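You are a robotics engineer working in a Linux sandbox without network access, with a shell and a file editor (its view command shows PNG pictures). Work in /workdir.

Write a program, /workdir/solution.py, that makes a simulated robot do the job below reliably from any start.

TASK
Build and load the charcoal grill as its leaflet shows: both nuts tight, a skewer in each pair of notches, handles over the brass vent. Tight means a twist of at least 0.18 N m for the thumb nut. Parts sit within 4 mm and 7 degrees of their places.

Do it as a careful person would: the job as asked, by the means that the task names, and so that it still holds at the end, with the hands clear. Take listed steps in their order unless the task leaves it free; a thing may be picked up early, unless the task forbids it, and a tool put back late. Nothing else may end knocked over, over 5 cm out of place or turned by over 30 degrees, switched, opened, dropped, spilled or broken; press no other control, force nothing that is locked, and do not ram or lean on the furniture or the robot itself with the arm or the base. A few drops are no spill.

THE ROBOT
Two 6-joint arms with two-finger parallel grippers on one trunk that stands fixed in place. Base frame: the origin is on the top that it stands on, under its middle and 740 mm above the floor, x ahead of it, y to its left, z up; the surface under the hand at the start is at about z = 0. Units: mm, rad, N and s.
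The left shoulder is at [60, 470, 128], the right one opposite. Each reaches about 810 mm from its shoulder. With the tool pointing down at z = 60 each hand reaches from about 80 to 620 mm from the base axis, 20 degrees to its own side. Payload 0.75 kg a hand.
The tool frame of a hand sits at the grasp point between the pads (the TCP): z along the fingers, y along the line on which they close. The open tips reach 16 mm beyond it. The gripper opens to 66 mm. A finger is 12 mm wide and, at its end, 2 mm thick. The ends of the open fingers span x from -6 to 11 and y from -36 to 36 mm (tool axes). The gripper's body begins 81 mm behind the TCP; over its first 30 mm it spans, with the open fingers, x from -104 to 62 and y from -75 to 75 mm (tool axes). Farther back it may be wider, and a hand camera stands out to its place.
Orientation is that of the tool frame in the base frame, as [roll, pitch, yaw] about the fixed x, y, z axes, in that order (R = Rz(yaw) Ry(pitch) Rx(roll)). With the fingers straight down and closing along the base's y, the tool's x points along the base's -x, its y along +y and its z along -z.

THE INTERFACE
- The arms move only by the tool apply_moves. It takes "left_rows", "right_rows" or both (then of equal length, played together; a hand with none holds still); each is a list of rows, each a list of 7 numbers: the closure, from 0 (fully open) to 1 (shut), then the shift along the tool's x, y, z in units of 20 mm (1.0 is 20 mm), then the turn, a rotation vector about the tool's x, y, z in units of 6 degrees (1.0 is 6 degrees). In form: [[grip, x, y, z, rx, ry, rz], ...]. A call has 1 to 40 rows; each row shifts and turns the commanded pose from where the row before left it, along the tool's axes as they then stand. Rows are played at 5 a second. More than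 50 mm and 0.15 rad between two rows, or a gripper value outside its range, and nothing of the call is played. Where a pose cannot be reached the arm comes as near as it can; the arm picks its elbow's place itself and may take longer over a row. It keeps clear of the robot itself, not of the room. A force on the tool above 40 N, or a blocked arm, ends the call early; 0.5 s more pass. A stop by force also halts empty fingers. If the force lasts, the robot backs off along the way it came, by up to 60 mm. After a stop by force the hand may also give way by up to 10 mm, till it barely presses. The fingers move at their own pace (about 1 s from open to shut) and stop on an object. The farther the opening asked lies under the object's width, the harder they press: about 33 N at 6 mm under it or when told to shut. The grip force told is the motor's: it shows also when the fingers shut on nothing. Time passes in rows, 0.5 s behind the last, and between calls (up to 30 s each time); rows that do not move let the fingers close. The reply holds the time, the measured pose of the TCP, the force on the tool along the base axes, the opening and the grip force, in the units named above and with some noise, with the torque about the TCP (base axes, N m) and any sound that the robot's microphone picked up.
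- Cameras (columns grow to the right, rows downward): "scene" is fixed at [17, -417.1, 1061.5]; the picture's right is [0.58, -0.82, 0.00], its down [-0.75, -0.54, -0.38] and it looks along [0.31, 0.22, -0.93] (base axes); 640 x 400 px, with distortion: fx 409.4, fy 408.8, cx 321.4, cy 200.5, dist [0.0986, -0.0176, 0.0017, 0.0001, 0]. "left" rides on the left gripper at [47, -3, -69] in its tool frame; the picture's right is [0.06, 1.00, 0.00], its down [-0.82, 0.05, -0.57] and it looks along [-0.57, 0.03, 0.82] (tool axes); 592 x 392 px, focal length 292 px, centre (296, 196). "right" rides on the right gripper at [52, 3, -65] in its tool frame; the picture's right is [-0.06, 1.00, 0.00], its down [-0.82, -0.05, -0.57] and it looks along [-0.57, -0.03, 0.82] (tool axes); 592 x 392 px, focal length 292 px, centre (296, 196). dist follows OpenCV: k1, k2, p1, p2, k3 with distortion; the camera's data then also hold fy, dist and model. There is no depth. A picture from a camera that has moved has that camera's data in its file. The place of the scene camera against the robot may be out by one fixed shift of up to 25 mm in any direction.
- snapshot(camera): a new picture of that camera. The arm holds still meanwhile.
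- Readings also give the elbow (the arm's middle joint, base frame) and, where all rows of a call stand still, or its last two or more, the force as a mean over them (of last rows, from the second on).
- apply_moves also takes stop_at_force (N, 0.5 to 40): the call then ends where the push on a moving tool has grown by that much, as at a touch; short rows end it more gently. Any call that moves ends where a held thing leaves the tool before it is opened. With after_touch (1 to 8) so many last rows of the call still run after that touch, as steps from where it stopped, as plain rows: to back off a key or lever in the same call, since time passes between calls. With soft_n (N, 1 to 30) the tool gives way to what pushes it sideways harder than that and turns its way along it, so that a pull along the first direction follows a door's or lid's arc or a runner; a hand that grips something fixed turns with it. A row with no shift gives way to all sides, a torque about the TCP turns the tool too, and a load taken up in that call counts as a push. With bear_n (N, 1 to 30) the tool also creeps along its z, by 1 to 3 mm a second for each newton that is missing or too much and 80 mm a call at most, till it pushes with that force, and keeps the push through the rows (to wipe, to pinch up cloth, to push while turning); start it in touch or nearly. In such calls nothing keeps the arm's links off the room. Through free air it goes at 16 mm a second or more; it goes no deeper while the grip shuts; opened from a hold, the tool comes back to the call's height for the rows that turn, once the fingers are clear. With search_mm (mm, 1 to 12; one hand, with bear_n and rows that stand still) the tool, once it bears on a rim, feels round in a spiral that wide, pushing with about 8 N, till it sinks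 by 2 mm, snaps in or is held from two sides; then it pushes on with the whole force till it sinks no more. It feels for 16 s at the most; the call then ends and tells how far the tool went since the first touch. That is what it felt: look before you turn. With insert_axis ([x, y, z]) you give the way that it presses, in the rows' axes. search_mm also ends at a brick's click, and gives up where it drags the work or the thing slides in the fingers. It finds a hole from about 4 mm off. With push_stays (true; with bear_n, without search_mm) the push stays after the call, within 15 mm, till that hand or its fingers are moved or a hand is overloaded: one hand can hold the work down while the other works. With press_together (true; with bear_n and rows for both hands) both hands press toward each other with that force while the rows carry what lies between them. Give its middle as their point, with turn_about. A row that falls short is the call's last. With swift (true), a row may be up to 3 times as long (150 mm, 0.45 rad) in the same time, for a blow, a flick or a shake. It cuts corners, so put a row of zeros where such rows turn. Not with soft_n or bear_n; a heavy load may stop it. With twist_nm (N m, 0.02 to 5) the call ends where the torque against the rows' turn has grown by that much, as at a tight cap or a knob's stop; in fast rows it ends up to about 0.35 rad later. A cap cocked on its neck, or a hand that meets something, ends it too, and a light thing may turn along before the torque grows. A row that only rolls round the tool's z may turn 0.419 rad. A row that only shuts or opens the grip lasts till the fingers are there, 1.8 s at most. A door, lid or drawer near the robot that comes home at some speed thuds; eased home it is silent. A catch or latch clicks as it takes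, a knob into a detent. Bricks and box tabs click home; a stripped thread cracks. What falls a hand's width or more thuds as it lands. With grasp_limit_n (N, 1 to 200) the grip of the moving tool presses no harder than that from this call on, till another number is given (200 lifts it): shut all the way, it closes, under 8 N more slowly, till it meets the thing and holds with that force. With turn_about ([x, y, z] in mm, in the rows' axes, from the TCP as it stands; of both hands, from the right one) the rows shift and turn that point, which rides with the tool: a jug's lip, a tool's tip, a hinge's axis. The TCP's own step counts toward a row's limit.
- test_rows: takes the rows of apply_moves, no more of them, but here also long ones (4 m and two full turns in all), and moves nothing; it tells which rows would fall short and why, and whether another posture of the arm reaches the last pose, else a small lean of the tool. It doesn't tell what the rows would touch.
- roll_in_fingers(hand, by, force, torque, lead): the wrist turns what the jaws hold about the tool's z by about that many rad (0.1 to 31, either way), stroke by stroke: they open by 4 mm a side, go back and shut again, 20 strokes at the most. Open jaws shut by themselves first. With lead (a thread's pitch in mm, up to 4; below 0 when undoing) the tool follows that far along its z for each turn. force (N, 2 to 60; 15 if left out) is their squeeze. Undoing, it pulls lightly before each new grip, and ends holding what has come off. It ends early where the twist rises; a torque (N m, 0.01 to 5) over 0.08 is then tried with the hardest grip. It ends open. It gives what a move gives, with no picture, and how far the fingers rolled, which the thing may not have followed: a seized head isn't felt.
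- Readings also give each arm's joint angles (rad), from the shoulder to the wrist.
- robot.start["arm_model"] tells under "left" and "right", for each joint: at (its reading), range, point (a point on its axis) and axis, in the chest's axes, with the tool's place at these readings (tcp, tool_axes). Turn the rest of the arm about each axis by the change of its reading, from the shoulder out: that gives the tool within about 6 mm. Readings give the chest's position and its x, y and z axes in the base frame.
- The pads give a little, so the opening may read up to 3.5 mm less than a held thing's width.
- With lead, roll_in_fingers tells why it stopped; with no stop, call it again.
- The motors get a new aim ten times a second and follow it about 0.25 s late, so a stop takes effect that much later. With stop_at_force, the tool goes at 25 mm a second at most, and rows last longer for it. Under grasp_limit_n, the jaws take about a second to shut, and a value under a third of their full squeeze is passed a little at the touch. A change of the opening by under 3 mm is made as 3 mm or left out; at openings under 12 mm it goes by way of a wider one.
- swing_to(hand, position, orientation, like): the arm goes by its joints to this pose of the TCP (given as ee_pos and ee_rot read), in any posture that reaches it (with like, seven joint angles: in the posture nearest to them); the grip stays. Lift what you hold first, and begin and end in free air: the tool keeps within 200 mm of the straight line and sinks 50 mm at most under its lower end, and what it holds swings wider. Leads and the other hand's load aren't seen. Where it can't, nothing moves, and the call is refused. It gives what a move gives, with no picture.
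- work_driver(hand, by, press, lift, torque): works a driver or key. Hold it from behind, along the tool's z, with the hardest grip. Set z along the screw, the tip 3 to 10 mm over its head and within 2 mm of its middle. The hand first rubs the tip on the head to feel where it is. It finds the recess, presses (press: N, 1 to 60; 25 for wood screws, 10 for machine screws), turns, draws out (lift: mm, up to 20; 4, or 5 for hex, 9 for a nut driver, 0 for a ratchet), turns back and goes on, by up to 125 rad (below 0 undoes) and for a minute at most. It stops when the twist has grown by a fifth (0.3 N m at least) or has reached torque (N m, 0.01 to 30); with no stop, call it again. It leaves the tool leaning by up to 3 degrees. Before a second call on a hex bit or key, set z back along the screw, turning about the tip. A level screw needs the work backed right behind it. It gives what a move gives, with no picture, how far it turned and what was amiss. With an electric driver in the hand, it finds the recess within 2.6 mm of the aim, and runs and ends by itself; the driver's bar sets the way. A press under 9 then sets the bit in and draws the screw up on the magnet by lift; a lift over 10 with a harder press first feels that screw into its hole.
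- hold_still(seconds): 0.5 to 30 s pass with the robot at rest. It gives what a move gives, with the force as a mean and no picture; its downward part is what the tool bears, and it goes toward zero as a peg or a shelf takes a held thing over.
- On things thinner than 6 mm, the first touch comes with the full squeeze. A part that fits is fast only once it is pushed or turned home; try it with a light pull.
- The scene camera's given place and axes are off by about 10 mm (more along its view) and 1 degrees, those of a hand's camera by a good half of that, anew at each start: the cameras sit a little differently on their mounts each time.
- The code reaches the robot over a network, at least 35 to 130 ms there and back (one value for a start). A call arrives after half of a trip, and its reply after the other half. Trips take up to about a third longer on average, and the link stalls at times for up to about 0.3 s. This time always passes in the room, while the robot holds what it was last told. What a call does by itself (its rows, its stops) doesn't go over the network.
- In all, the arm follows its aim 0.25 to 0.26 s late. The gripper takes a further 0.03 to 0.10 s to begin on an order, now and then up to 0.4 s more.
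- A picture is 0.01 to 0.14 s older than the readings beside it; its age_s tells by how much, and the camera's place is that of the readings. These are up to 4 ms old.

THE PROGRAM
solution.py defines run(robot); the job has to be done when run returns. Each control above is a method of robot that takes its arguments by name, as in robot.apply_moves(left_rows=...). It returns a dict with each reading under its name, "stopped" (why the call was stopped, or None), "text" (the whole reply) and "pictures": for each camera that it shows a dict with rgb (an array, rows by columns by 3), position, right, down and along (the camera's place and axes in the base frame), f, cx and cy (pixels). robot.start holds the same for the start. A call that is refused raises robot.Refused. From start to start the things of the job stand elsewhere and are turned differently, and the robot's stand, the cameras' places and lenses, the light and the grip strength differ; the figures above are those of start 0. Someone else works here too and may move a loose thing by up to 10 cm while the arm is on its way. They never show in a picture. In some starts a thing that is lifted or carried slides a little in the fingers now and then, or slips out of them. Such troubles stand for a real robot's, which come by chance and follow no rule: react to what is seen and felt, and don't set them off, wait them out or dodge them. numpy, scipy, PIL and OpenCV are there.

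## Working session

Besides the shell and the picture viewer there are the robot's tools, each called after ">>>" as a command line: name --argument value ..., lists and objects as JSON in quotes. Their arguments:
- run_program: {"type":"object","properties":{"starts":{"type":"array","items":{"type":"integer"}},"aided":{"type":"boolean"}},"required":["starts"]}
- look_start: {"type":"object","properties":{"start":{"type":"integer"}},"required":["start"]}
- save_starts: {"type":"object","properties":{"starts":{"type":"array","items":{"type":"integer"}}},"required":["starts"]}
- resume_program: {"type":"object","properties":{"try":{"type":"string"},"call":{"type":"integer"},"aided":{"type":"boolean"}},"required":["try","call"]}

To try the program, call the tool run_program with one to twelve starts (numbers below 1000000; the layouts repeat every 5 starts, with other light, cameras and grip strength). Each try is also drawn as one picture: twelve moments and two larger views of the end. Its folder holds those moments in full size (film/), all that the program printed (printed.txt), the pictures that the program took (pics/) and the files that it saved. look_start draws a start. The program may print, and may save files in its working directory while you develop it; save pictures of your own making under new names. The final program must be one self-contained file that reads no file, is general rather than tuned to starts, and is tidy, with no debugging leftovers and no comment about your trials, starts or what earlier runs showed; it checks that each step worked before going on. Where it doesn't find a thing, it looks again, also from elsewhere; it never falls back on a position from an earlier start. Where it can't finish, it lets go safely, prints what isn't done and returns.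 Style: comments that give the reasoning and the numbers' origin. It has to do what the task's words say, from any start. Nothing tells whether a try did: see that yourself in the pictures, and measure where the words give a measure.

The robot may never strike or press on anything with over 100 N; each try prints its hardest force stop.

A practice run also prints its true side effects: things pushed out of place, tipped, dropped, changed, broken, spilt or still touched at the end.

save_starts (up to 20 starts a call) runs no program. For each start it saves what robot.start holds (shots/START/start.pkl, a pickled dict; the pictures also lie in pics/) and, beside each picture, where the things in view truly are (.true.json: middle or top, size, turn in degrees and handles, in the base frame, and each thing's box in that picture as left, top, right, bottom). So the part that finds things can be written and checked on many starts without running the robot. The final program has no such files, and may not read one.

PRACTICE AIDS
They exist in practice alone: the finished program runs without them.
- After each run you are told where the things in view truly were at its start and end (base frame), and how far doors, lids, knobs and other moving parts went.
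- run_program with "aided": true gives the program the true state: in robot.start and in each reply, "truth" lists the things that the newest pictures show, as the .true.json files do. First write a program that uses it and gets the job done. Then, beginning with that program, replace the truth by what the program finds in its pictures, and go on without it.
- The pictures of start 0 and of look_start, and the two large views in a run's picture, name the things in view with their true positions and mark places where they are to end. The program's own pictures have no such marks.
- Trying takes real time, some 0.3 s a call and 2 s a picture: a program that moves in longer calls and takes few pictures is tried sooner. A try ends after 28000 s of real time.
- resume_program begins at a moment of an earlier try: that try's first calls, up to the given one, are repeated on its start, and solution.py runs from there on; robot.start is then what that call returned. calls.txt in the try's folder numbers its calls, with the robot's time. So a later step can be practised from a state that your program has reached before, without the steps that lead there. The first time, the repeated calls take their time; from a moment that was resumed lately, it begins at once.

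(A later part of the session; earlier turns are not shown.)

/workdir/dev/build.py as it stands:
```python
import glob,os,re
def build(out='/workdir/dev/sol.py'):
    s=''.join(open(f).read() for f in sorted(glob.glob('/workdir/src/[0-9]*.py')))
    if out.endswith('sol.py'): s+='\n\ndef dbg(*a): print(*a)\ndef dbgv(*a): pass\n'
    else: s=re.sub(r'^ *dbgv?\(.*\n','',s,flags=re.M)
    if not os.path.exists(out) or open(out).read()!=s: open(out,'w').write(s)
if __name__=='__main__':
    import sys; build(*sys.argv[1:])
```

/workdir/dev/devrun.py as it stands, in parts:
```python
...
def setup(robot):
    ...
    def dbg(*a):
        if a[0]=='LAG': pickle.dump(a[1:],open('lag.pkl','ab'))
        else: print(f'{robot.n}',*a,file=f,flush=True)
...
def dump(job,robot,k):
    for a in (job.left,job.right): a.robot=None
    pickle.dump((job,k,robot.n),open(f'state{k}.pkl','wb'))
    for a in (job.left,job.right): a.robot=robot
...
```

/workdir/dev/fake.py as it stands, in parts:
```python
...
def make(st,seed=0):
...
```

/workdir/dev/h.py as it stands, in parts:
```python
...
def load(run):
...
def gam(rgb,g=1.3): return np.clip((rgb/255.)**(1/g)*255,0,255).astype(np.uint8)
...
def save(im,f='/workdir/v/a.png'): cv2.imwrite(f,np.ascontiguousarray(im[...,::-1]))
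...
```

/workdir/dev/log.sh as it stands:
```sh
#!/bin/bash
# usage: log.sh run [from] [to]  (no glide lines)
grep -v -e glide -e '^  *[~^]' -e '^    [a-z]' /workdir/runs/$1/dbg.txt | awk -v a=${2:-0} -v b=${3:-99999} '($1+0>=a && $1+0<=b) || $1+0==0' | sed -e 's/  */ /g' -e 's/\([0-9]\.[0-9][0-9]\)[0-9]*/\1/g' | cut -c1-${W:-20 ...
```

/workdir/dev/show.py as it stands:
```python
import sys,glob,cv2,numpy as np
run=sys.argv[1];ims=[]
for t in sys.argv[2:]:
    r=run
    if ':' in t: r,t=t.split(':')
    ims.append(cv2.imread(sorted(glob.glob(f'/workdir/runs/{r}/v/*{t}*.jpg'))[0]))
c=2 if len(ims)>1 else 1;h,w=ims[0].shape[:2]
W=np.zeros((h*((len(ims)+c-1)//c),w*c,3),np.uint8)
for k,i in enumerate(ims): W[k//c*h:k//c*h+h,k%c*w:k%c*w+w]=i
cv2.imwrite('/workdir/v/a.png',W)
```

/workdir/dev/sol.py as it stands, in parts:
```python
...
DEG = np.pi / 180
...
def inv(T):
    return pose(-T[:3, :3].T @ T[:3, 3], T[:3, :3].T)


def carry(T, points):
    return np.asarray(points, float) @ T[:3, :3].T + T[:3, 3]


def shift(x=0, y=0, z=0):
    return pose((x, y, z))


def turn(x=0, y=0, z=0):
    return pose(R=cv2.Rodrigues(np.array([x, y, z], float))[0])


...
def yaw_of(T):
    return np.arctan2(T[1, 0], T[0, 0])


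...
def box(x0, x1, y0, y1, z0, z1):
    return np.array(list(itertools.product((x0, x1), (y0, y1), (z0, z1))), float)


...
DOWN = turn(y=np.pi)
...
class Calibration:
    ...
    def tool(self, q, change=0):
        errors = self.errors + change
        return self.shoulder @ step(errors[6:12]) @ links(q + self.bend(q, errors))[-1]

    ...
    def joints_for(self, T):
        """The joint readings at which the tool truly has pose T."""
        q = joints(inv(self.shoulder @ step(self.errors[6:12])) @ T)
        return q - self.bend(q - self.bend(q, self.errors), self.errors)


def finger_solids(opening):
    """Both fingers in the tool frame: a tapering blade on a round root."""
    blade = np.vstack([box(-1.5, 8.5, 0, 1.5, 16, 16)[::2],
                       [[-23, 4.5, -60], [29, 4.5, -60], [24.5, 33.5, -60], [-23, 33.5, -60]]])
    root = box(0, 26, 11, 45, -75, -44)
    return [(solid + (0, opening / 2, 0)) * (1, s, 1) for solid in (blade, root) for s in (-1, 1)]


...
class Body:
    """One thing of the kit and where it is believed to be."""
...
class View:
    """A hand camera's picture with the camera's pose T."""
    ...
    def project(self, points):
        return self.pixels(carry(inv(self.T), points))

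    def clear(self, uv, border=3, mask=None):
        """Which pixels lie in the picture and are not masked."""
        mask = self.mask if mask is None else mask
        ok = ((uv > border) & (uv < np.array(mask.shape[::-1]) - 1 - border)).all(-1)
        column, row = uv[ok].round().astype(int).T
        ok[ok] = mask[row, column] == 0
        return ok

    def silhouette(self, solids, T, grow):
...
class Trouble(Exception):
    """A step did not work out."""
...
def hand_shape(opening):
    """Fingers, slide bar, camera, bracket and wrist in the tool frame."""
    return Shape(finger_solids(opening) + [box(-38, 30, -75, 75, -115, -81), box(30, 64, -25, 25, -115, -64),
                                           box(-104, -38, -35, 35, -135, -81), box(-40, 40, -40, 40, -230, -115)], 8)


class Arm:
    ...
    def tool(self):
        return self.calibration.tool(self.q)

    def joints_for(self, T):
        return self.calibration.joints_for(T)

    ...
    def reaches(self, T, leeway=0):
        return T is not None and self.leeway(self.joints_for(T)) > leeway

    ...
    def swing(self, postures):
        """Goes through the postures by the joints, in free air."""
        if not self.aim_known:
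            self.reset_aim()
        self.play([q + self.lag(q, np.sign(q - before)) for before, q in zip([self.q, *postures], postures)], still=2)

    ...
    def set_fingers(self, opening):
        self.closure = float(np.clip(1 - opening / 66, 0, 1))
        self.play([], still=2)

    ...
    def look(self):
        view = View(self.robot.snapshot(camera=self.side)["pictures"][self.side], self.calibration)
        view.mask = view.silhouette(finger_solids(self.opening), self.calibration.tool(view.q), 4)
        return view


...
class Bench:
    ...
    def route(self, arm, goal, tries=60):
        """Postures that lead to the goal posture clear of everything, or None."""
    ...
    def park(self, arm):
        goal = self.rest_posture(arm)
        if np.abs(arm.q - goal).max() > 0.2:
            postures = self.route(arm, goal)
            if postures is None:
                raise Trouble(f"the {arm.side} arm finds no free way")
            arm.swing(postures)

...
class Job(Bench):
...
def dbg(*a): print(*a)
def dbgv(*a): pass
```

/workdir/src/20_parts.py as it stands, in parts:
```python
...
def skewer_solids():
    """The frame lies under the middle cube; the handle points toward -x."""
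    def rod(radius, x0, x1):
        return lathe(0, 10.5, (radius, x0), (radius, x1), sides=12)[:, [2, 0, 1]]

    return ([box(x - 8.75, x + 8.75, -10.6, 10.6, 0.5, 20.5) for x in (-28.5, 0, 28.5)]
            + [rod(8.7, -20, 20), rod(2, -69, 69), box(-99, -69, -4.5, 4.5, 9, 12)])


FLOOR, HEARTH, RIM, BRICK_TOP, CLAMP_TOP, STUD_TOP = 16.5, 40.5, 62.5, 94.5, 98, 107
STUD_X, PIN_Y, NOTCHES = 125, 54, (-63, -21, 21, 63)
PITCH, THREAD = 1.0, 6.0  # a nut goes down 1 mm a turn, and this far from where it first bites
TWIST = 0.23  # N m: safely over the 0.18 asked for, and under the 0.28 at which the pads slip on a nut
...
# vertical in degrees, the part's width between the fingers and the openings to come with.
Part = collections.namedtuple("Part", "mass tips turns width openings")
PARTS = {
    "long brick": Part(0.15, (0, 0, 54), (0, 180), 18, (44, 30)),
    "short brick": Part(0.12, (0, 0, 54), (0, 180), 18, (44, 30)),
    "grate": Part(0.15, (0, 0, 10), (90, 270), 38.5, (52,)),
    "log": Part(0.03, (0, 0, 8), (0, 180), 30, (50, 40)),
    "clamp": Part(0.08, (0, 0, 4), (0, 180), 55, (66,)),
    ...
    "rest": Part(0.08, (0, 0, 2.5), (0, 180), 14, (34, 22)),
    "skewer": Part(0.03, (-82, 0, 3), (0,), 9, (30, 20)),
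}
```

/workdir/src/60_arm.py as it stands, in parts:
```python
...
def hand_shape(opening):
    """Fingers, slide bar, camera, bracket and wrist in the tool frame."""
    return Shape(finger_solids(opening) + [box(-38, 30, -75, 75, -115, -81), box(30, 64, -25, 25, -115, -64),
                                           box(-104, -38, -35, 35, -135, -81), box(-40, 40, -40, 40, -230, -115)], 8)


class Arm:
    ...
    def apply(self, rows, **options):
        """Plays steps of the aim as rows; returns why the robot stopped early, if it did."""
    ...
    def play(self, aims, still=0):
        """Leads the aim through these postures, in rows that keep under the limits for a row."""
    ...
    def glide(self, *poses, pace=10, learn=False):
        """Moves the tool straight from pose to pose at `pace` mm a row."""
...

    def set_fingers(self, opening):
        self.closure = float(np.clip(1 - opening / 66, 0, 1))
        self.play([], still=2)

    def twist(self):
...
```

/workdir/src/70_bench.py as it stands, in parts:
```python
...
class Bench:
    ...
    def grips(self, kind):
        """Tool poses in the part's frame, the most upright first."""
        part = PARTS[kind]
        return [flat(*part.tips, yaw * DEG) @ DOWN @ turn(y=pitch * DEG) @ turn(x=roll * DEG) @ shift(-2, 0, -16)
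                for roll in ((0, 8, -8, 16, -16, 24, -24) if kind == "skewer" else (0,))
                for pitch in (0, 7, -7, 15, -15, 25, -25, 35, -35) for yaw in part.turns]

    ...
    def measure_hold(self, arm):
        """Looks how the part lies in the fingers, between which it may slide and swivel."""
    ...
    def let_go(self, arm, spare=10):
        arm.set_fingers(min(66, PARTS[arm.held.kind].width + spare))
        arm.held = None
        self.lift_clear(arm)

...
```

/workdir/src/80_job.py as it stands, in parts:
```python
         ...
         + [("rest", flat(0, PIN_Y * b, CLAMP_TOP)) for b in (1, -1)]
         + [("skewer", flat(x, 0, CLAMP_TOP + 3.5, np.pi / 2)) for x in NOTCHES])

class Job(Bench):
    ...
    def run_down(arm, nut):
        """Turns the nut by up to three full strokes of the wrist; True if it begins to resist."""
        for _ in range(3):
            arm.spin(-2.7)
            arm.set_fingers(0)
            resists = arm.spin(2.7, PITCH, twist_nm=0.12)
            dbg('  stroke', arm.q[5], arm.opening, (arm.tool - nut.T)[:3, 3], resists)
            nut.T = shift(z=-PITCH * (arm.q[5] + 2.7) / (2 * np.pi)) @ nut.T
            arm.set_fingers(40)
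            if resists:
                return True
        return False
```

View /workdir/v/a.png

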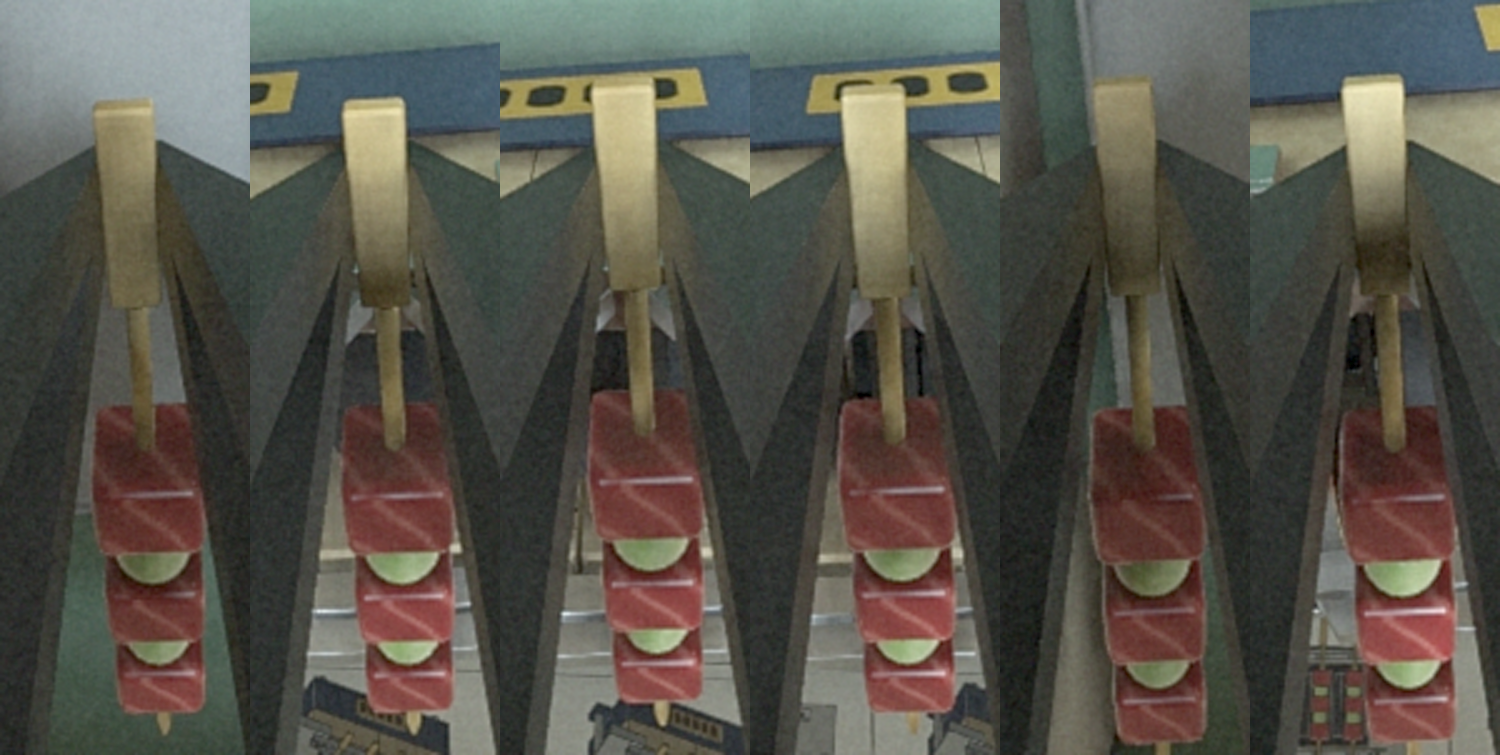

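>>> resume_program --try "027_start21" --call 902

```text
start 21: the program ran to its end; ended at 1845 s after 0 calls; force stops 0; side effects: grill skewer3 broken; grill plate is still touched; grill skewer3 is still touched; picture: runs/029_start21/film.png
truly, at the start (base frame, mm): grill case middle [286.0, -145.0, 53.0], turned -78.0 degrees; long firebrick middle [182.0, 18.0, 39.0], turned 6.0 degrees; long firebrick middle [187.0, 81.0, 39.0], turned -29.0 degrees; long firebrick middle [460.0, 85.0, 39.0], turned -5.0 degrees; long firebrick middle [365.0, 133.0, 39.0], turned 1.0 degrees; short firebrick middle [159.0, 186.0, 39.0], turned 18.0 degrees; short firebrick middle [437.0, 221.0, 39.0], turned -21.0 degrees; fire grate middle [527.0, -399.0, 9.0], turned -82.0 degrees; charcoal log middle [496.0, 6.0, 13.0], turned 5.0 degrees; charcoal log middle [504.0, -94.0, 13.0], turned 5.0 degrees; charcoal log middle [515.0, -245.0, 13.0], turned 20.0 degrees; brick clamp middle [172.0, 288.0, 14.0], turned -65.0 degrees; brick clamp middle [382.0, 326.0, 14.0], turned -87.0 degrees; skewer rest middle [401.0, -82.0, 10.0], turned -79.0 degrees; skewer rest middle [458.0, -57.0, 10.0], turned -88.0 degrees; tuna skewer middle [350.0, -379.0, 15.0], turned -85.0 degrees
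truly, at the end (base frame, mm): grill case middle [284.0, -146.0, 53.0], turned -78.0 degrees; long firebrick middle [348.0, -188.0, 55.0], turned 102.0 degrees; long firebrick middle [325.0, -82.0, 55.0], turned -78.0 degrees; long firebrick middle [222.0, -105.0, 55.0], turned -78.0 degrees; long firebrick middle [244.0, -210.0, 55.0], turned 102.0 degrees; short firebrick middle [306.0, -242.0, 55.0], turned -168.0 degrees; fire grate middle [285.0, -148.0, 49.0], turned -78.0 degrees; charcoal log middle [276.0, -94.0, 60.0], turned -78.0 degrees; charcoal log middle [297.0, -200.0, 60.0], turned -78.0 degrees; charcoal log middle [287.0, -147.0, 60.0], turned -78.0 degrees; brick clamp middle [308.0, -253.0, 95.0], turned -78.0 degrees; brick clamp middle [262.0, -38.0, 95.0], turned 101.0 degrees; skewer rest middle [338.0, -136.0, 107.0], turned -78.0 degrees; skewer rest middle [232.0, -158.0, 107.0], turned -78.0 degrees; tuna skewer middle [256.0, -89.0, 110.0], turned -79.0 degrees; tuna skewer middle [264.0, -131.0, 110.0], turned -78.0 degrees
```

>>> resume_program --try "027_start21" --call 901

```text
start 21: the program ran to its end; ended at 1843 s after 0 calls; force stops 0; side effects: grill plate is still touched; picture: runs/030_start21/film.png
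truly, at the start (base frame, mm): grill case middle [286.0, -145.0, 53.0], turned -78.0 degrees; long firebrick middle [182.0, 18.0, 39.0], turned 6.0 degrees; long firebrick middle [187.0, 81.0, 39.0], turned -29.0 degrees; long firebrick middle [460.0, 85.0, 39.0], turned -5.0 degrees; long firebrick middle [365.0, 133.0, 39.0], turned 1.0 degrees; short firebrick middle [159.0, 186.0, 39.0], turned 18.0 degrees; short firebrick middle [437.0, 221.0, 39.0], turned -21.0 degrees; fire grate middle [527.0, -399.0, 9.0], turned -82.0 degrees; charcoal log middle [496.0, 6.0, 13.0], turned 5.0 degrees; charcoal log middle [504.0, -94.0, 13.0], turned 5.0 degrees; charcoal log middle [515.0, -245.0, 13.0], turned 20.0 degrees; brick clamp middle [172.0, 288.0, 14.0], turned -65.0 degrees; brick clamp middle [382.0, 326.0, 14.0], turned -87.0 degrees; skewer rest middle [401.0, -82.0, 10.0], turned -79.0 degrees; skewer rest middle [458.0, -57.0, 10.0], turned -88.0 degrees; tuna skewer middle [350.0, -379.0, 15.0], turned -85.0 degrees
truly, at the end (base frame, mm): grill case middle [284.0, -146.0, 53.0], turned -78.0 degrees; long firebrick middle [348.0, -188.0, 55.0], turned 102.0 degrees; long firebrick middle [325.0, -82.0, 55.0], turned -78.0 degrees; long firebrick middle [222.0, -105.0, 55.0], turned -78.0 degrees; long firebrick middle [244.0, -210.0, 55.0], turned 102.0 degrees; short firebrick middle [306.0, -242.0, 55.0], turned -168.0 degrees; fire grate middle [285.0, -148.0, 49.0], turned -78.0 degrees; charcoal log middle [276.0, -94.0, 60.0], turned -78.0 degrees; charcoal log middle [297.0, -200.0, 60.0], turned -78.0 degrees; charcoal log middle [287.0, -147.0, 60.0], turned -78.0 degrees; brick clamp middle [308.0, -253.0, 95.0], turned -78.0 degrees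; brick clamp middle [262.0, -38.0, 95.0], turned 101.0 degrees; skewer rest middle [338.0, -136.0, 107.0], turned -78.0 degrees; skewer rest middle [232.0, -158.0, 107.0], turned -78.0 degrees; tuna skewer middle [256.0, -89.0, 110.0], turned -79.0 degrees; tuna skewer middle [264.0, -131.0, 110.0], turned -78.0 degrees
```

```bash
cd /workdir && cat > dev/patch.py <<'EOF'
from h import *
def install(self,kind,place):
    L,R=self.left,self.right
    self.park(R);R.set_fingers(66);L.set_fingers(16)
    # right camera looks level at the left hand
    T0=shift(330,60,230)@DOWN
    out=[]
    T=shift(290,-130,250)@turn(z=75*DEG)@turn(y=-60*DEG)@turn(z=np.pi)@DOWN@turn(z=.3)
    sol.dbg(R.joints_for(T),R.reaches(T))
    R.swing(self.route(R,R.joints_for(T)))
    for yaw in (-15,-105,-165,-60):
        TL=T0@turn(z=-yaw*DEG);sol.dbg(L.joints_for(TL),L.reaches(TL))
        L.swing(self.route(L,L.joints_for(TL)))
        v=R.look();b=Body('nut',L.tool);b.shape=hand_shape(16);sol.dbgv(v,[b],'hand');out.append((v,L.tool))
    pickle.dump(out,open('hand.pkl','wb'))
    raise Trouble('end')
Job.install=install
EOF
cd dev; cat > t.py <<'EOF'
from fake import *
r,job=make(21);R=job.right;L=job.left
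T=shift(290,-130,250)@turn(z=75*DEG)@turn(y=-60*DEG)@turn(z=np.pi)@DOWN@turn(z=.3)
print(R.joints_for(T),R.reaches(T),(T@R.calibration.mount))
for yaw in (-15,-105,-165,-60): print(L.joints_for(shift(330,60,230)@DOWN@turn(z=-yaw*DEG)))
EOF
python t.py
```

```text
[ 0.76 -0.31  2.17  1.04  0.55  2.21] False [[   0.86   -0.51   -0.08  298.8 ]
 [  -0.41   -0.78    0.48 -166.83]
 [  -0.3    -0.38   -0.87  324.76]
 [   0.      0.      0.      1.  ]]
[-0.99  0.52  0.81  0.03  1.82 -0.75]
[-0.99  0.52  0.81  0.03  1.82  0.82]
[-0.99  0.52  0.81  0.03  1.82  1.86]
[-0.99  0.52  0.81  0.03  1.82  0.03]
```

```bash
cd /workdir/dev && sed -i 's/T=shift(290,-130,250)@.*/T=shift(350,-90,270)@turn(z=80*DEG)@turn(y=-10*DEG)@pose(R=np.array([[0,0,1],[0,-1,0],[1,0,0.]]))/' t.py patch.py && python t.py | head -4
```

```text
[0.64 0.08 2.17 2.28 1.11 0.67] True [[   0.99   -0.12    0.12  340.1 ]
 [  -0.16   -0.41    0.9  -163.51]
 [  -0.06   -0.9    -0.42  309.  ]
 [   0.      0.      0.      1.  ]]
```

>>> resume_program --try "027_start21" --call 893

```text
start 21: the program ran to its end; ended at 1835 s after 3 calls; force stops 0; side effects: none; picture: runs/031_start21/film.png
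truly, at the start (base frame, mm): grill case middle [286.0, -145.0, 53.0], turned -78.0 degrees; long firebrick middle [182.0, 18.0, 39.0], turned 6.0 degrees; long firebrick middle [187.0, 81.0, 39.0], turned -29.0 degrees; long firebrick middle [460.0, 85.0, 39.0], turned -5.0 degrees; long firebrick middle [365.0, 133.0, 39.0], turned 1.0 degrees; short firebrick middle [159.0, 186.0, 39.0], turned 18.0 degrees; short firebrick middle [437.0, 221.0, 39.0], turned -21.0 degrees; fire grate middle [527.0, -399.0, 9.0], turned -82.0 degrees; charcoal log middle [496.0, 6.0, 13.0], turned 5.0 degrees; charcoal log middle [504.0, -94.0, 13.0], turned 5.0 degrees; charcoal log middle [515.0, -245.0, 13.0], turned 20.0 degrees; brick clamp middle [172.0, 288.0, 14.0], turned -65.0 degrees; brick clamp middle [382.0, 326.0, 14.0], turned -87.0 degrees; skewer rest middle [401.0, -82.0, 10.0], turned -79.0 degrees; skewer rest middle [458.0, -57.0, 10.0], turned -88.0 degrees; tuna skewer middle [350.0, -379.0, 15.0], turned -85.0 degrees
truly, at the end (base frame, mm): grill case middle [284.0, -146.0, 53.0], turned -78.0 degrees; long firebrick middle [348.0, -188.0, 55.0], turned 102.0 degrees; long firebrick middle [325.0, -82.0, 55.0], turned -78.0 degrees; long firebrick middle [222.0, -105.0, 55.0], turned -78.0 degrees; long firebrick middle [244.0, -210.0, 55.0], turned 102.0 degrees; short firebrick middle [306.0, -242.0, 55.0], turned -168.0 degrees; fire grate middle [285.0, -148.0, 49.0], turned -78.0 degrees; charcoal log middle [276.0, -94.0, 60.0], turned -78.0 degrees; charcoal log middle [297.0, -200.0, 60.0], turned -78.0 degrees; charcoal log middle [287.0, -147.0, 60.0], turned -78.0 degrees; brick clamp middle [308.0, -253.0, 95.0], turned -78.0 degrees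; brick clamp middle [262.0, -38.0, 95.0], turned 101.0 degrees; skewer rest middle [338.0, -136.0, 107.0], turned -78.0 degrees; skewer rest middle [232.0, -158.0, 107.0], turned -78.0 degrees; tuna skewer middle [256.0, -89.0, 110.0], turned -79.0 degrees; tuna skewer middle [264.0, -131.0, 110.0], turned -78.0 degrees
```

```bash
cd /workdir && dev/log.sh 031_start21 | head -12; python dev/show.py 031_start21 $(ls runs/031_start21/v | grep jpg | sed 's/.jpg//')
```

```text
893 == STEP 19 skewer t 0 real 0 cpu 0
896 Traceback (most recent call last):
 File "/workdir/dev/devrun.py", line 48, in run
 File "/workdir/dev/patch.py", line 9, in install
 File "/workdir/dev/devrun.py", line 21, in dbg
ValueError: The truth value of an array with more than one element is ambiguous. Use a.any() or a.all()
Traceback (most recent call last):
  File "/workdir/dev/show.py", line 7, in <module>
    c=2 if len(ims)>1 else 1;h,w=ims[0].shape[:2]
                                 ~~~^^^
IndexError: list index out of range
```

View /workdir/v/a.png

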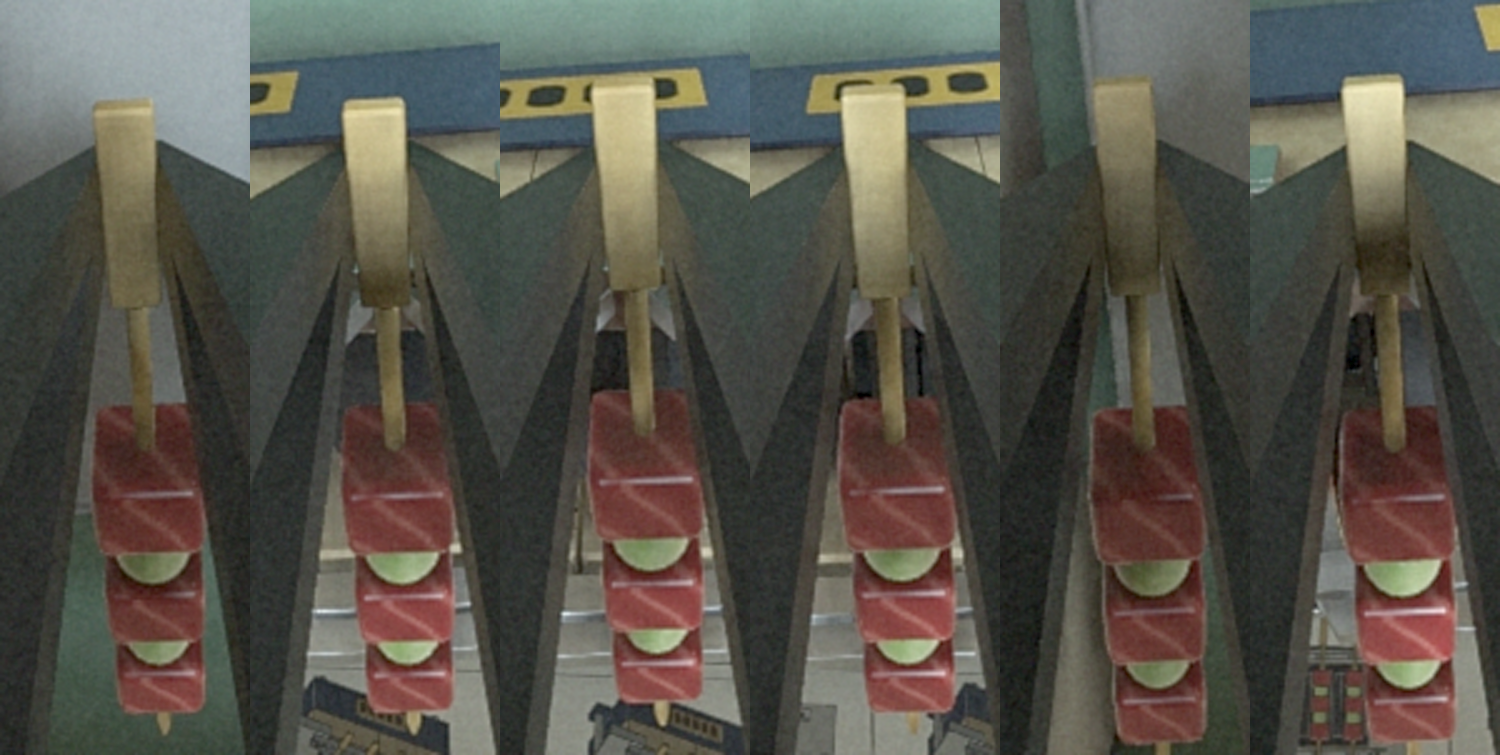

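```bash
cd /workdir && sed -i "s/if a\[0\]=='LAG'/if str(a[0])=='LAG'/" dev/devrun.py; rm v/a.png
```

```text
(no output)
```

>>> resume_program --try "027_start21" --call 893

```text
start 21: the program ran to its end; ended at 1856 s after 12 calls; force stops 0; side effects: none; picture: runs/032_start21/film.png
truly, at the start (base frame, mm): grill case middle [286.0, -145.0, 53.0], turned -78.0 degrees; long firebrick middle [182.0, 18.0, 39.0], turned 6.0 degrees; long firebrick middle [187.0, 81.0, 39.0], turned -29.0 degrees; long firebrick middle [460.0, 85.0, 39.0], turned -5.0 degrees; long firebrick middle [365.0, 133.0, 39.0], turned 1.0 degrees; short firebrick middle [159.0, 186.0, 39.0], turned 18.0 degrees; short firebrick middle [437.0, 221.0, 39.0], turned -21.0 degrees; fire grate middle [527.0, -399.0, 9.0], turned -82.0 degrees; charcoal log middle [496.0, 6.0, 13.0], turned 5.0 degrees; charcoal log middle [504.0, -94.0, 13.0], turned 5.0 degrees; charcoal log middle [515.0, -245.0, 13.0], turned 20.0 degrees; brick clamp middle [172.0, 288.0, 14.0], turned -65.0 degrees; brick clamp middle [382.0, 326.0, 14.0], turned -87.0 degrees; skewer rest middle [401.0, -82.0, 10.0], turned -79.0 degrees; skewer rest middle [458.0, -57.0, 10.0], turned -88.0 degrees; tuna skewer middle [350.0, -379.0, 15.0], turned -85.0 degrees
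truly, at the end (base frame, mm): grill case middle [284.0, -146.0, 53.0], turned -78.0 degrees; long firebrick middle [348.0, -188.0, 55.0], turned 102.0 degrees; long firebrick middle [325.0, -82.0, 55.0], turned -78.0 degrees; long firebrick middle [222.0, -105.0, 55.0], turned -78.0 degrees; long firebrick middle [244.0, -210.0, 55.0], turned 102.0 degrees; short firebrick middle [306.0, -242.0, 55.0], turned -168.0 degrees; fire grate middle [285.0, -148.0, 49.0], turned -78.0 degrees; charcoal log middle [276.0, -94.0, 60.0], turned -78.0 degrees; charcoal log middle [297.0, -200.0, 60.0], turned -78.0 degrees; charcoal log middle [287.0, -147.0, 60.0], turned -78.0 degrees; brick clamp middle [308.0, -253.0, 95.0], turned -78.0 degrees; brick clamp middle [262.0, -38.0, 95.0], turned 101.0 degrees; skewer rest middle [338.0, -136.0, 107.0], turned -78.0 degrees; skewer rest middle [232.0, -158.0, 107.0], turned -78.0 degrees; tuna skewer middle [256.0, -89.0, 110.0], turned -79.0 degrees; tuna skewer middle [264.0, -131.0, 110.0], turned -78.0 degrees
```

```bash
cd /workdir && dev/log.sh 032_start21 | head -12; python dev/show.py 032_start21 $(ls runs/032_start21/v | grep jpg | sed 's/.jpg//')
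```

```text
893 == STEP 19 skewer t 0 real 0 cpu 0
896 [0.6 0.1 2.2 2.3 1.1 0.7] True
897 [-1. 0.5 0.8 0. 1.8 -0.8] True
899 [-1. 0.5 0.8 0. 1.8 0.8] True
901 [-1. 0.5 0.8 0. 1.8 1.9] True
903 [-1. 0.5 0.8 0. 1.8 0. ] True
905 TROUBLE end
905 Traceback (most recent call last):
 File "/workdir/dev/devrun.py", line 48, in run
 File "/workdir/dev/patch.py", line 16, in install
sol.Trouble: end
```

View /workdir/v/a.png

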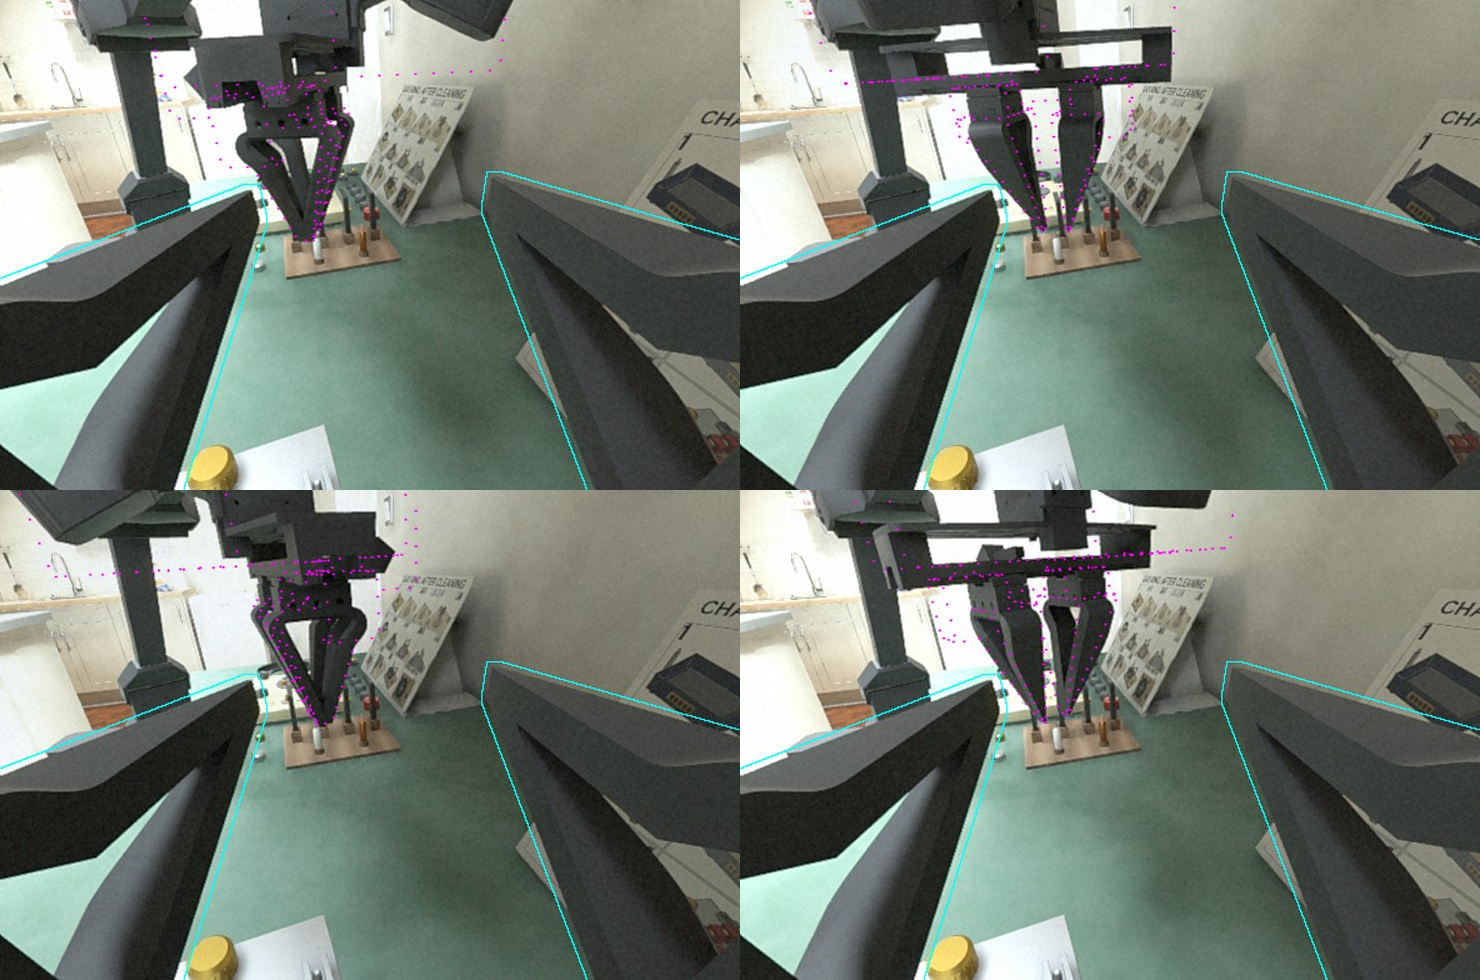

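```bash
cd /workdir && python - <<'EOF'
p='src/20_parts.py';s=open(p).read()
s=s.replace("94.5, 98, 107","94.5, 97.3, 107").replace("THREAD = 1.0, 6.0","THREAD = 1.0, 6.7")
s=s.replace('''"mass tips turns width openings")''','''"mass tips turns width openings squeeze", defaults=[200])''')
s=s.replace("Part(0.03, (-82, 0, 3), (0,), 9, (30, 20))","Part(0.03, (-80, 0, 5), (0,), 8, (22,), 10)")
s=s.replace("box(-99, -69, -4.5, 4.5, 9, 12)","box(-99, -69, -4.1, 4.1, 8.7, 12.3)")
open(p,'w').write(s)
p='src/60_arm.py';s=open(p).read()
s=s.replace("box(-38, 30, -75, 75, -115, -81), box(30, 64,","box(-25, 25, -75, 75, -115, -81), box(25, 64,").replace("box(-104, -38, -35, 35, -135, -81)","box(-104, -25, -35, 35, -150, -93)")
s=s.replace('''    def set_fingers(self, opening):
        self.closure = float(np.clip(1 - opening / 66, 0, 1))
        self.play([], still=2)
''','''    def set_fingers(self, opening, squeeze=200):
        self.closure = float(np.clip(1 - opening / 66, 0, 1))
        self.apply(np.zeros((2, 6)), grasp_limit_n=squeeze)
''')
open(p,'w').write(s)
p='src/70_bench.py';s=open(p).read()
s=s.replace("        arm.set_fingers(0)\n","        arm.set_fingers(0, PARTS[body.kind].squeeze)\n")
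s=s.replace("(0, 8, -8, 16, -16, 24, -24)","sorted(range(-24, 25, 3), key=abs)")
s=s.replace("arm.set_fingers(min(66, PARTS[arm.held.kind].width + spare))","arm.set_fingers(PARTS[arm.held.kind].width + spare, PARTS[arm.held.kind].squeeze)")
open(p,'w').write(s)
p='src/80_job.py';s=open(p).read()
s=s.replace("CLAMP_TOP + 3.5","CLAMP_TOP + 3")
open(p,'w').write(s)
EOF
cat > dev/patch.py <<'EOF'
from h import *
old=Job.let_go;off=[3,-3,0,0]
def let_go(self,arm,spare):
    y=off.pop(0)
    if y: arm.glide(arm.held.T@shift(y=y)@inv(arm.hold))
    self.measure_hold(arm);sol.dbg('at',(inv(self.case.T)@arm.held.T)[:3,3],yaw_of(inv(self.case.T)@arm.held.T)/DEG,arm.held.T[2,:2]/DEG,arm.robot.last['right_finger_force'])
    old(self,arm,spare)
    o=arm.robot.snapshot(camera='right')
    sol.dbg([(t['centre'],t['tilt']) for t in o['truth'] if t['name']=='tuna skewer'])
Job.let_go=let_go
EOF
echo "027_start21 16" > dev/resume.txt; cd dev; python -c "import h"
```

```text
(no output)
```

>>> resume_program --try "027_start21" --call 821 --aided true

```text
start 21: the program ran to its end; ended at 1878 s after 104 calls; force stops 0; side effects: none; picture: runs/033_start21/film.png
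truly, at the start (base frame, mm): grill case middle [286.0, -145.0, 53.0], turned -78.0 degrees; long firebrick middle [182.0, 18.0, 39.0], turned 6.0 degrees; long firebrick middle [187.0, 81.0, 39.0], turned -29.0 degrees; long firebrick middle [460.0, 85.0, 39.0], turned -5.0 degrees; long firebrick middle [365.0, 133.0, 39.0], turned 1.0 degrees; short firebrick middle [159.0, 186.0, 39.0], turned 18.0 degrees; short firebrick middle [437.0, 221.0, 39.0], turned -21.0 degrees; fire grate middle [527.0, -399.0, 9.0], turned -82.0 degrees; charcoal log middle [496.0, 6.0, 13.0], turned 5.0 degrees; charcoal log middle [504.0, -94.0, 13.0], turned 5.0 degrees; charcoal log middle [515.0, -245.0, 13.0], turned 20.0 degrees; brick clamp middle [172.0, 288.0, 14.0], turned -65.0 degrees; brick clamp middle [382.0, 326.0, 14.0], turned -87.0 degrees; skewer rest middle [401.0, -82.0, 10.0], turned -79.0 degrees; skewer rest middle [458.0, -57.0, 10.0], turned -88.0 degrees; tuna skewer middle [350.0, -379.0, 15.0], turned -85.0 degrees
truly, at the end (base frame, mm): grill case middle [284.0, -146.0, 53.0], turned -78.0 degrees; long firebrick middle [348.0, -188.0, 55.0], turned 102.0 degrees; long firebrick middle [325.0, -82.0, 55.0], turned -78.0 degrees; long firebrick middle [222.0, -105.0, 55.0], turned -78.0 degrees; long firebrick middle [244.0, -210.0, 55.0], turned 102.0 degrees; short firebrick middle [306.0, -242.0, 55.0], turned -168.0 degrees; fire grate middle [285.0, -148.0, 49.0], turned -78.0 degrees; charcoal log middle [276.0, -94.0, 60.0], turned -78.0 degrees; charcoal log middle [297.0, -200.0, 60.0], turned -78.0 degrees; charcoal log middle [287.0, -147.0, 60.0], turned -78.0 degrees; brick clamp middle [308.0, -253.0, 95.0], turned -78.0 degrees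; brick clamp middle [262.0, -38.0, 95.0], turned 101.0 degrees; skewer rest middle [338.0, -136.0, 107.0], turned -78.0 degrees; skewer rest middle [233.0, -157.0, 107.0], turned -78.0 degrees; tuna skewer middle [256.0, -89.0, 110.0], turned -79.0 degrees; tuna skewer middle [266.0, -130.0, 110.0], turned -78.0 degrees
```

```bash
cd /workdir && dev/log.sh 033_start21 | grep -v -e sight -e grill -e check; python dev/show.py 033_start21 $(ls runs/033_start21/v | grep placed0.jpg | sed 's/.jpg//')
```

```text
821 == STEP 16 skewer t 0 real 0 cpu 1
821 grip right 22 [-0. 0.]
828 gripped skewer 7.4
830 hold skewer [ 1.9 -0.1 -1.4 -0.1 -0.9 0.2] 0.85 110 7.4
832 hold skewer [-1.9 0.1 1.4 -0.4 0.9 -0.1] 0.89 108 7.4
834 hold skewer [-0.4 -0.3 0.3 -0.1 0.1 0.1] 0.77 104 7.4
837 lowered -1.33 [-0.3 -0.1 -1.3 0. -0. -0. ]
839 hold skewer [-1.9 -0.2 1.7 0.1 1.3 -0.4] 0.68 107 7.4
839 at [-66.4 -2.4 102.9] 89.31 [-1.1 0.1] 19.1
842 [([255.0, -88.0, 110.0], 67), ([354.0, -424.0, 15.0], 0)]
847 placed skewer [ -2.6 -4.3 1.2 -20.3 0.4 -1.8] (0.53, 583)
847 == STEP 17 skewer t 1743.0 real 49 cpu 3
847 grip right 22 [-0. 0.]
853 gripped skewer 7.9
855 hold skewer [ 2. -0.2 -0. 0.1 -1.3 0. ] 0.79 116 7.9
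857 hold skewer [-1.6 0.2 0.6 -0.1 0.5 -0. ] 0.83 113 7.9
859 hold skewer [ 0.2 -0.2 0.2 -0.1 -0. 0.1] 0.86 112 7.9
862 lowered -0.83 [ 0.3 0.2 -0.8 0. -0. -0. ]
864 hold skewer [-0.2 0.4 0.5 0. -0.1 0. ] 0.83 110 7.9
864 at [-19.3 1.1 100.5] 90.23 [0.1 0.6] 9.4
867 [([256.0, -89.0, 110.0], 55), ([266.0, -130.0, 110.0], 11)]
872 placed skewer [-0.1 -3. 0.8 -8. 0.2 0.2] (0.83, 653)
872 == STEP 18 skewer t 1786.3 real 104 cpu 4
872 grip right 22 [-0. 0.]
879 gripped skewer 8.0
881 hold skewer [-0.2 -0.1 0.6 -0.1 -0.2 -0.2] 0.76 116 7.9
883 hold skewer [-0.9 -0.1 1.1 0.1 0.4 0.3] 0.72 114 7.9
885 hold skewer [-0.5 -0.1 0. -0.1 0.1 -0.2] 0.73 114 7.9
889 lowered 0.18 [-0.1 -0.1 0.2 0. 0. -0. ]
890 hold skewer [ 1.7 0.1 1.3 -0.1 -1.7 0.1] 0.75 114 7.9
890 at [ 21. 1.7 101.8] 90.02 [ 1.7 -0.1] 9.5
893 [([256.0, -89.0, 110.0], 55)]
898 placed skewer [-0.1 0.5 0.6 7.1 0.1 -0.4] (0.82, 708)
898 == STEP 19 skewer t 1829.4 real 157 cpu 7
898 grip right 22 [ -0. -15.]
905 gripped skewer 8.0
907 hold skewer [-1.1 -0.2 0.5 0.5 1. -0.2] 0.71 115 7.8
909 hold skewer [ 0.6 -0.1 -0.6 0.2 -0.4 -0.2] 0.59 118 7.8
911 hold skewer [ 0.2 0.3 -0.2 0.2 -0. 0.4] 0.79 115 7.8
916 lowered -1.01 [-0.6 -0.2 -1. 0. 0. -0. ]
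917 hold skewer [-0.3 -0.2 0.7 0.3 -0.3 -0.1] 0.78 117 7.8
917 at [ 63.4 -0.9 100. ] 89.77 [0.2 0.5] 11.5
920 [([256.0, -89.0, 110.0], 55)]
925 placed skewer [-2.2 0.7 0.8 6. -0. 0. ] (0.83, 637)
```

View /workdir/v/a.png

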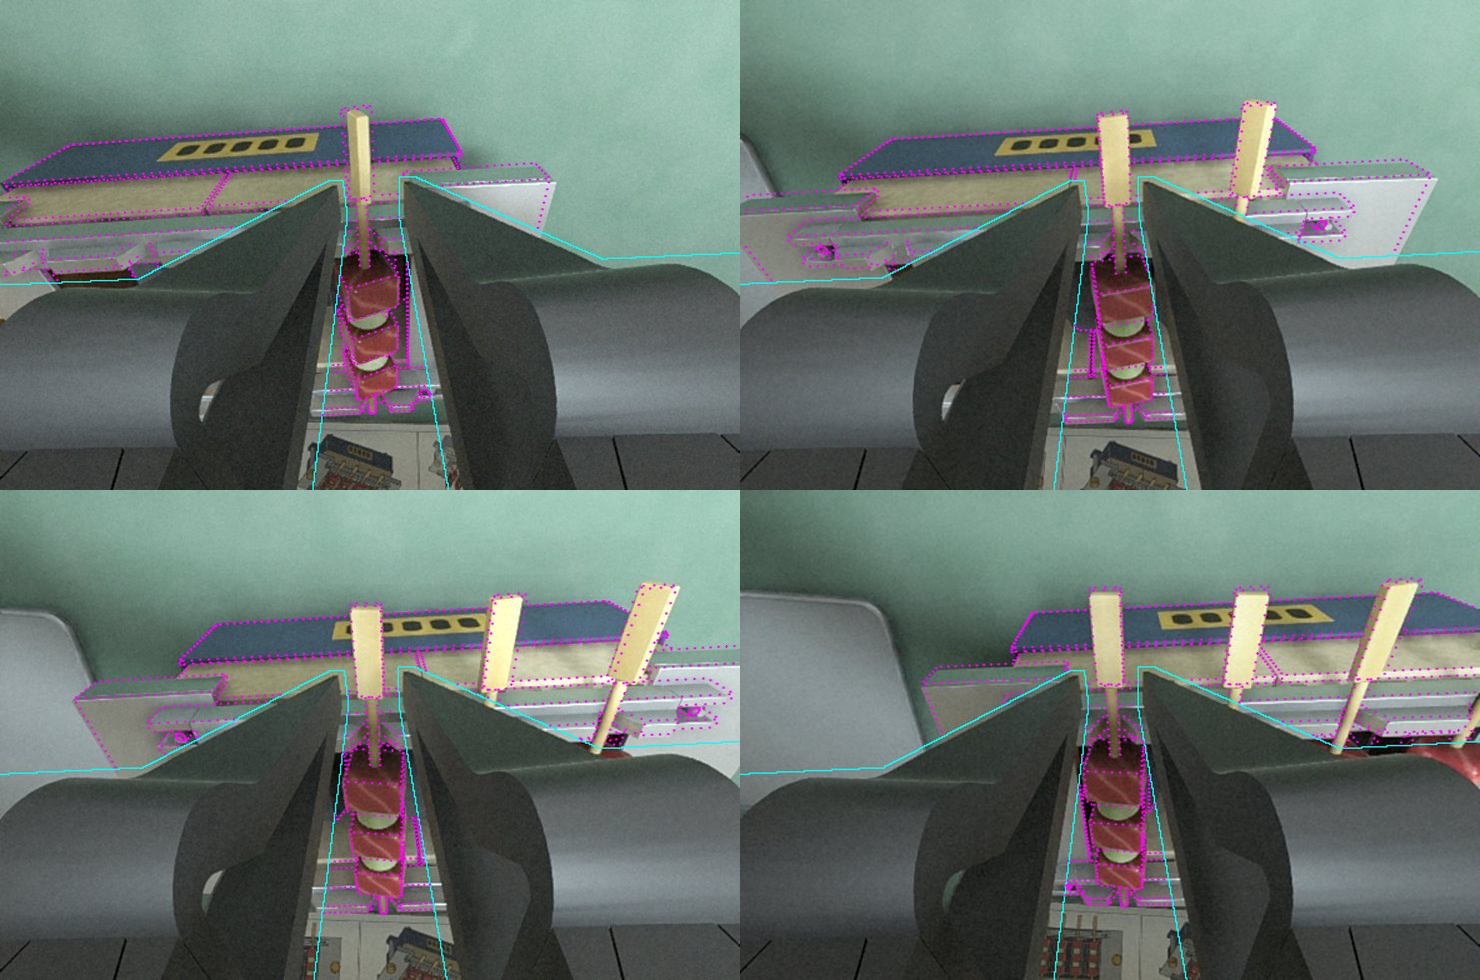

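```bash
cd /workdir && ls -la v | head -40; ls dev/*.png 2>/dev/null
```

```text
total 3624
drwxr-xr-x 2 agent agent    4096 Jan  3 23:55 .
drwxr-xr-x 9 agent agent    4096 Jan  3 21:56 ..
-rw-r--r-- 1 agent agent 1991625 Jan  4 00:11 a.png
-rw-r--r-- 1 agent agent 1705198 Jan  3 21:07 b.png
```

```bash
cd /workdir/dev && cat > t.py <<'EOF'
from h import *
import glob
job=pickle.load(open('../runs/033_start21/state19.pkl','rb'))[0]
lf=[b for b in job.room if b.kind=='leaflet'][0]
s=3.5
Y,Z=np.meshgrid(np.arange(210,-210,-1/s),np.arange(150,0,-1/s))
P=carry(lf.T@turn(y=30*DEG),np.stack([0*Y,Y,Z],-1))
best=[]
for run in('021_start21','027_start21','018_start21','019_start21'):
  for f in sorted(glob.glob(f'../runs/{run}/pics/*right*.png')):
    p=json.load(open(f[:-3]+'json'));p['rgb']=cv2.imread(f)[...,::-1].copy()
    v=View(p,job.right.calibration);v.mask=v.silhouette(finger_solids(30),v.calibration.tool(v.q),4)
    Q=P[::20,::20];uv=v.project(Q);ok=v.clear(uv)&(carry(inv(v.T),Q)[...,2]>0)
    a=np.abs(np.cross(np.gradient(uv,axis=0),np.gradient(uv,axis=1)))
    best.append(((np.sqrt(a)*ok)[10:,37:].sum(),f))
best.sort(reverse=True);print(best[:3])
ims=[]
for _,f in best[:2]:
    p=json.load(open(f[:-3]+'json'));p['rgb']=cv2.imread(f)[...,::-1].copy();v=View(p,job.right.calibration)
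    ims.append(gam(cv2.remap(v.rgb,v.project(P).astype(np.float32),None,cv2.INTER_CUBIC)))
save(np.vstack(ims))
EOF
python t.py 2>&1 | tail -1; ls ../runs/004_start0 ../runs/003_start0 | head -30
```

```text
[(np.float64(2815.402006862724), '../runs/021_start21/pics/532_right.png'), (np.float64(2807.296157651379), '../runs/027_start21/pics/914_right.png'), (np.float64(2786.0266794599793), '../runs/021_start21/pics/527_right.png')]
../runs/003_start0:
calls.txt
film.png
printed.txt
solution.py

../runs/004_start0:
calls.txt
film.png
printed.txt
solution.py
```

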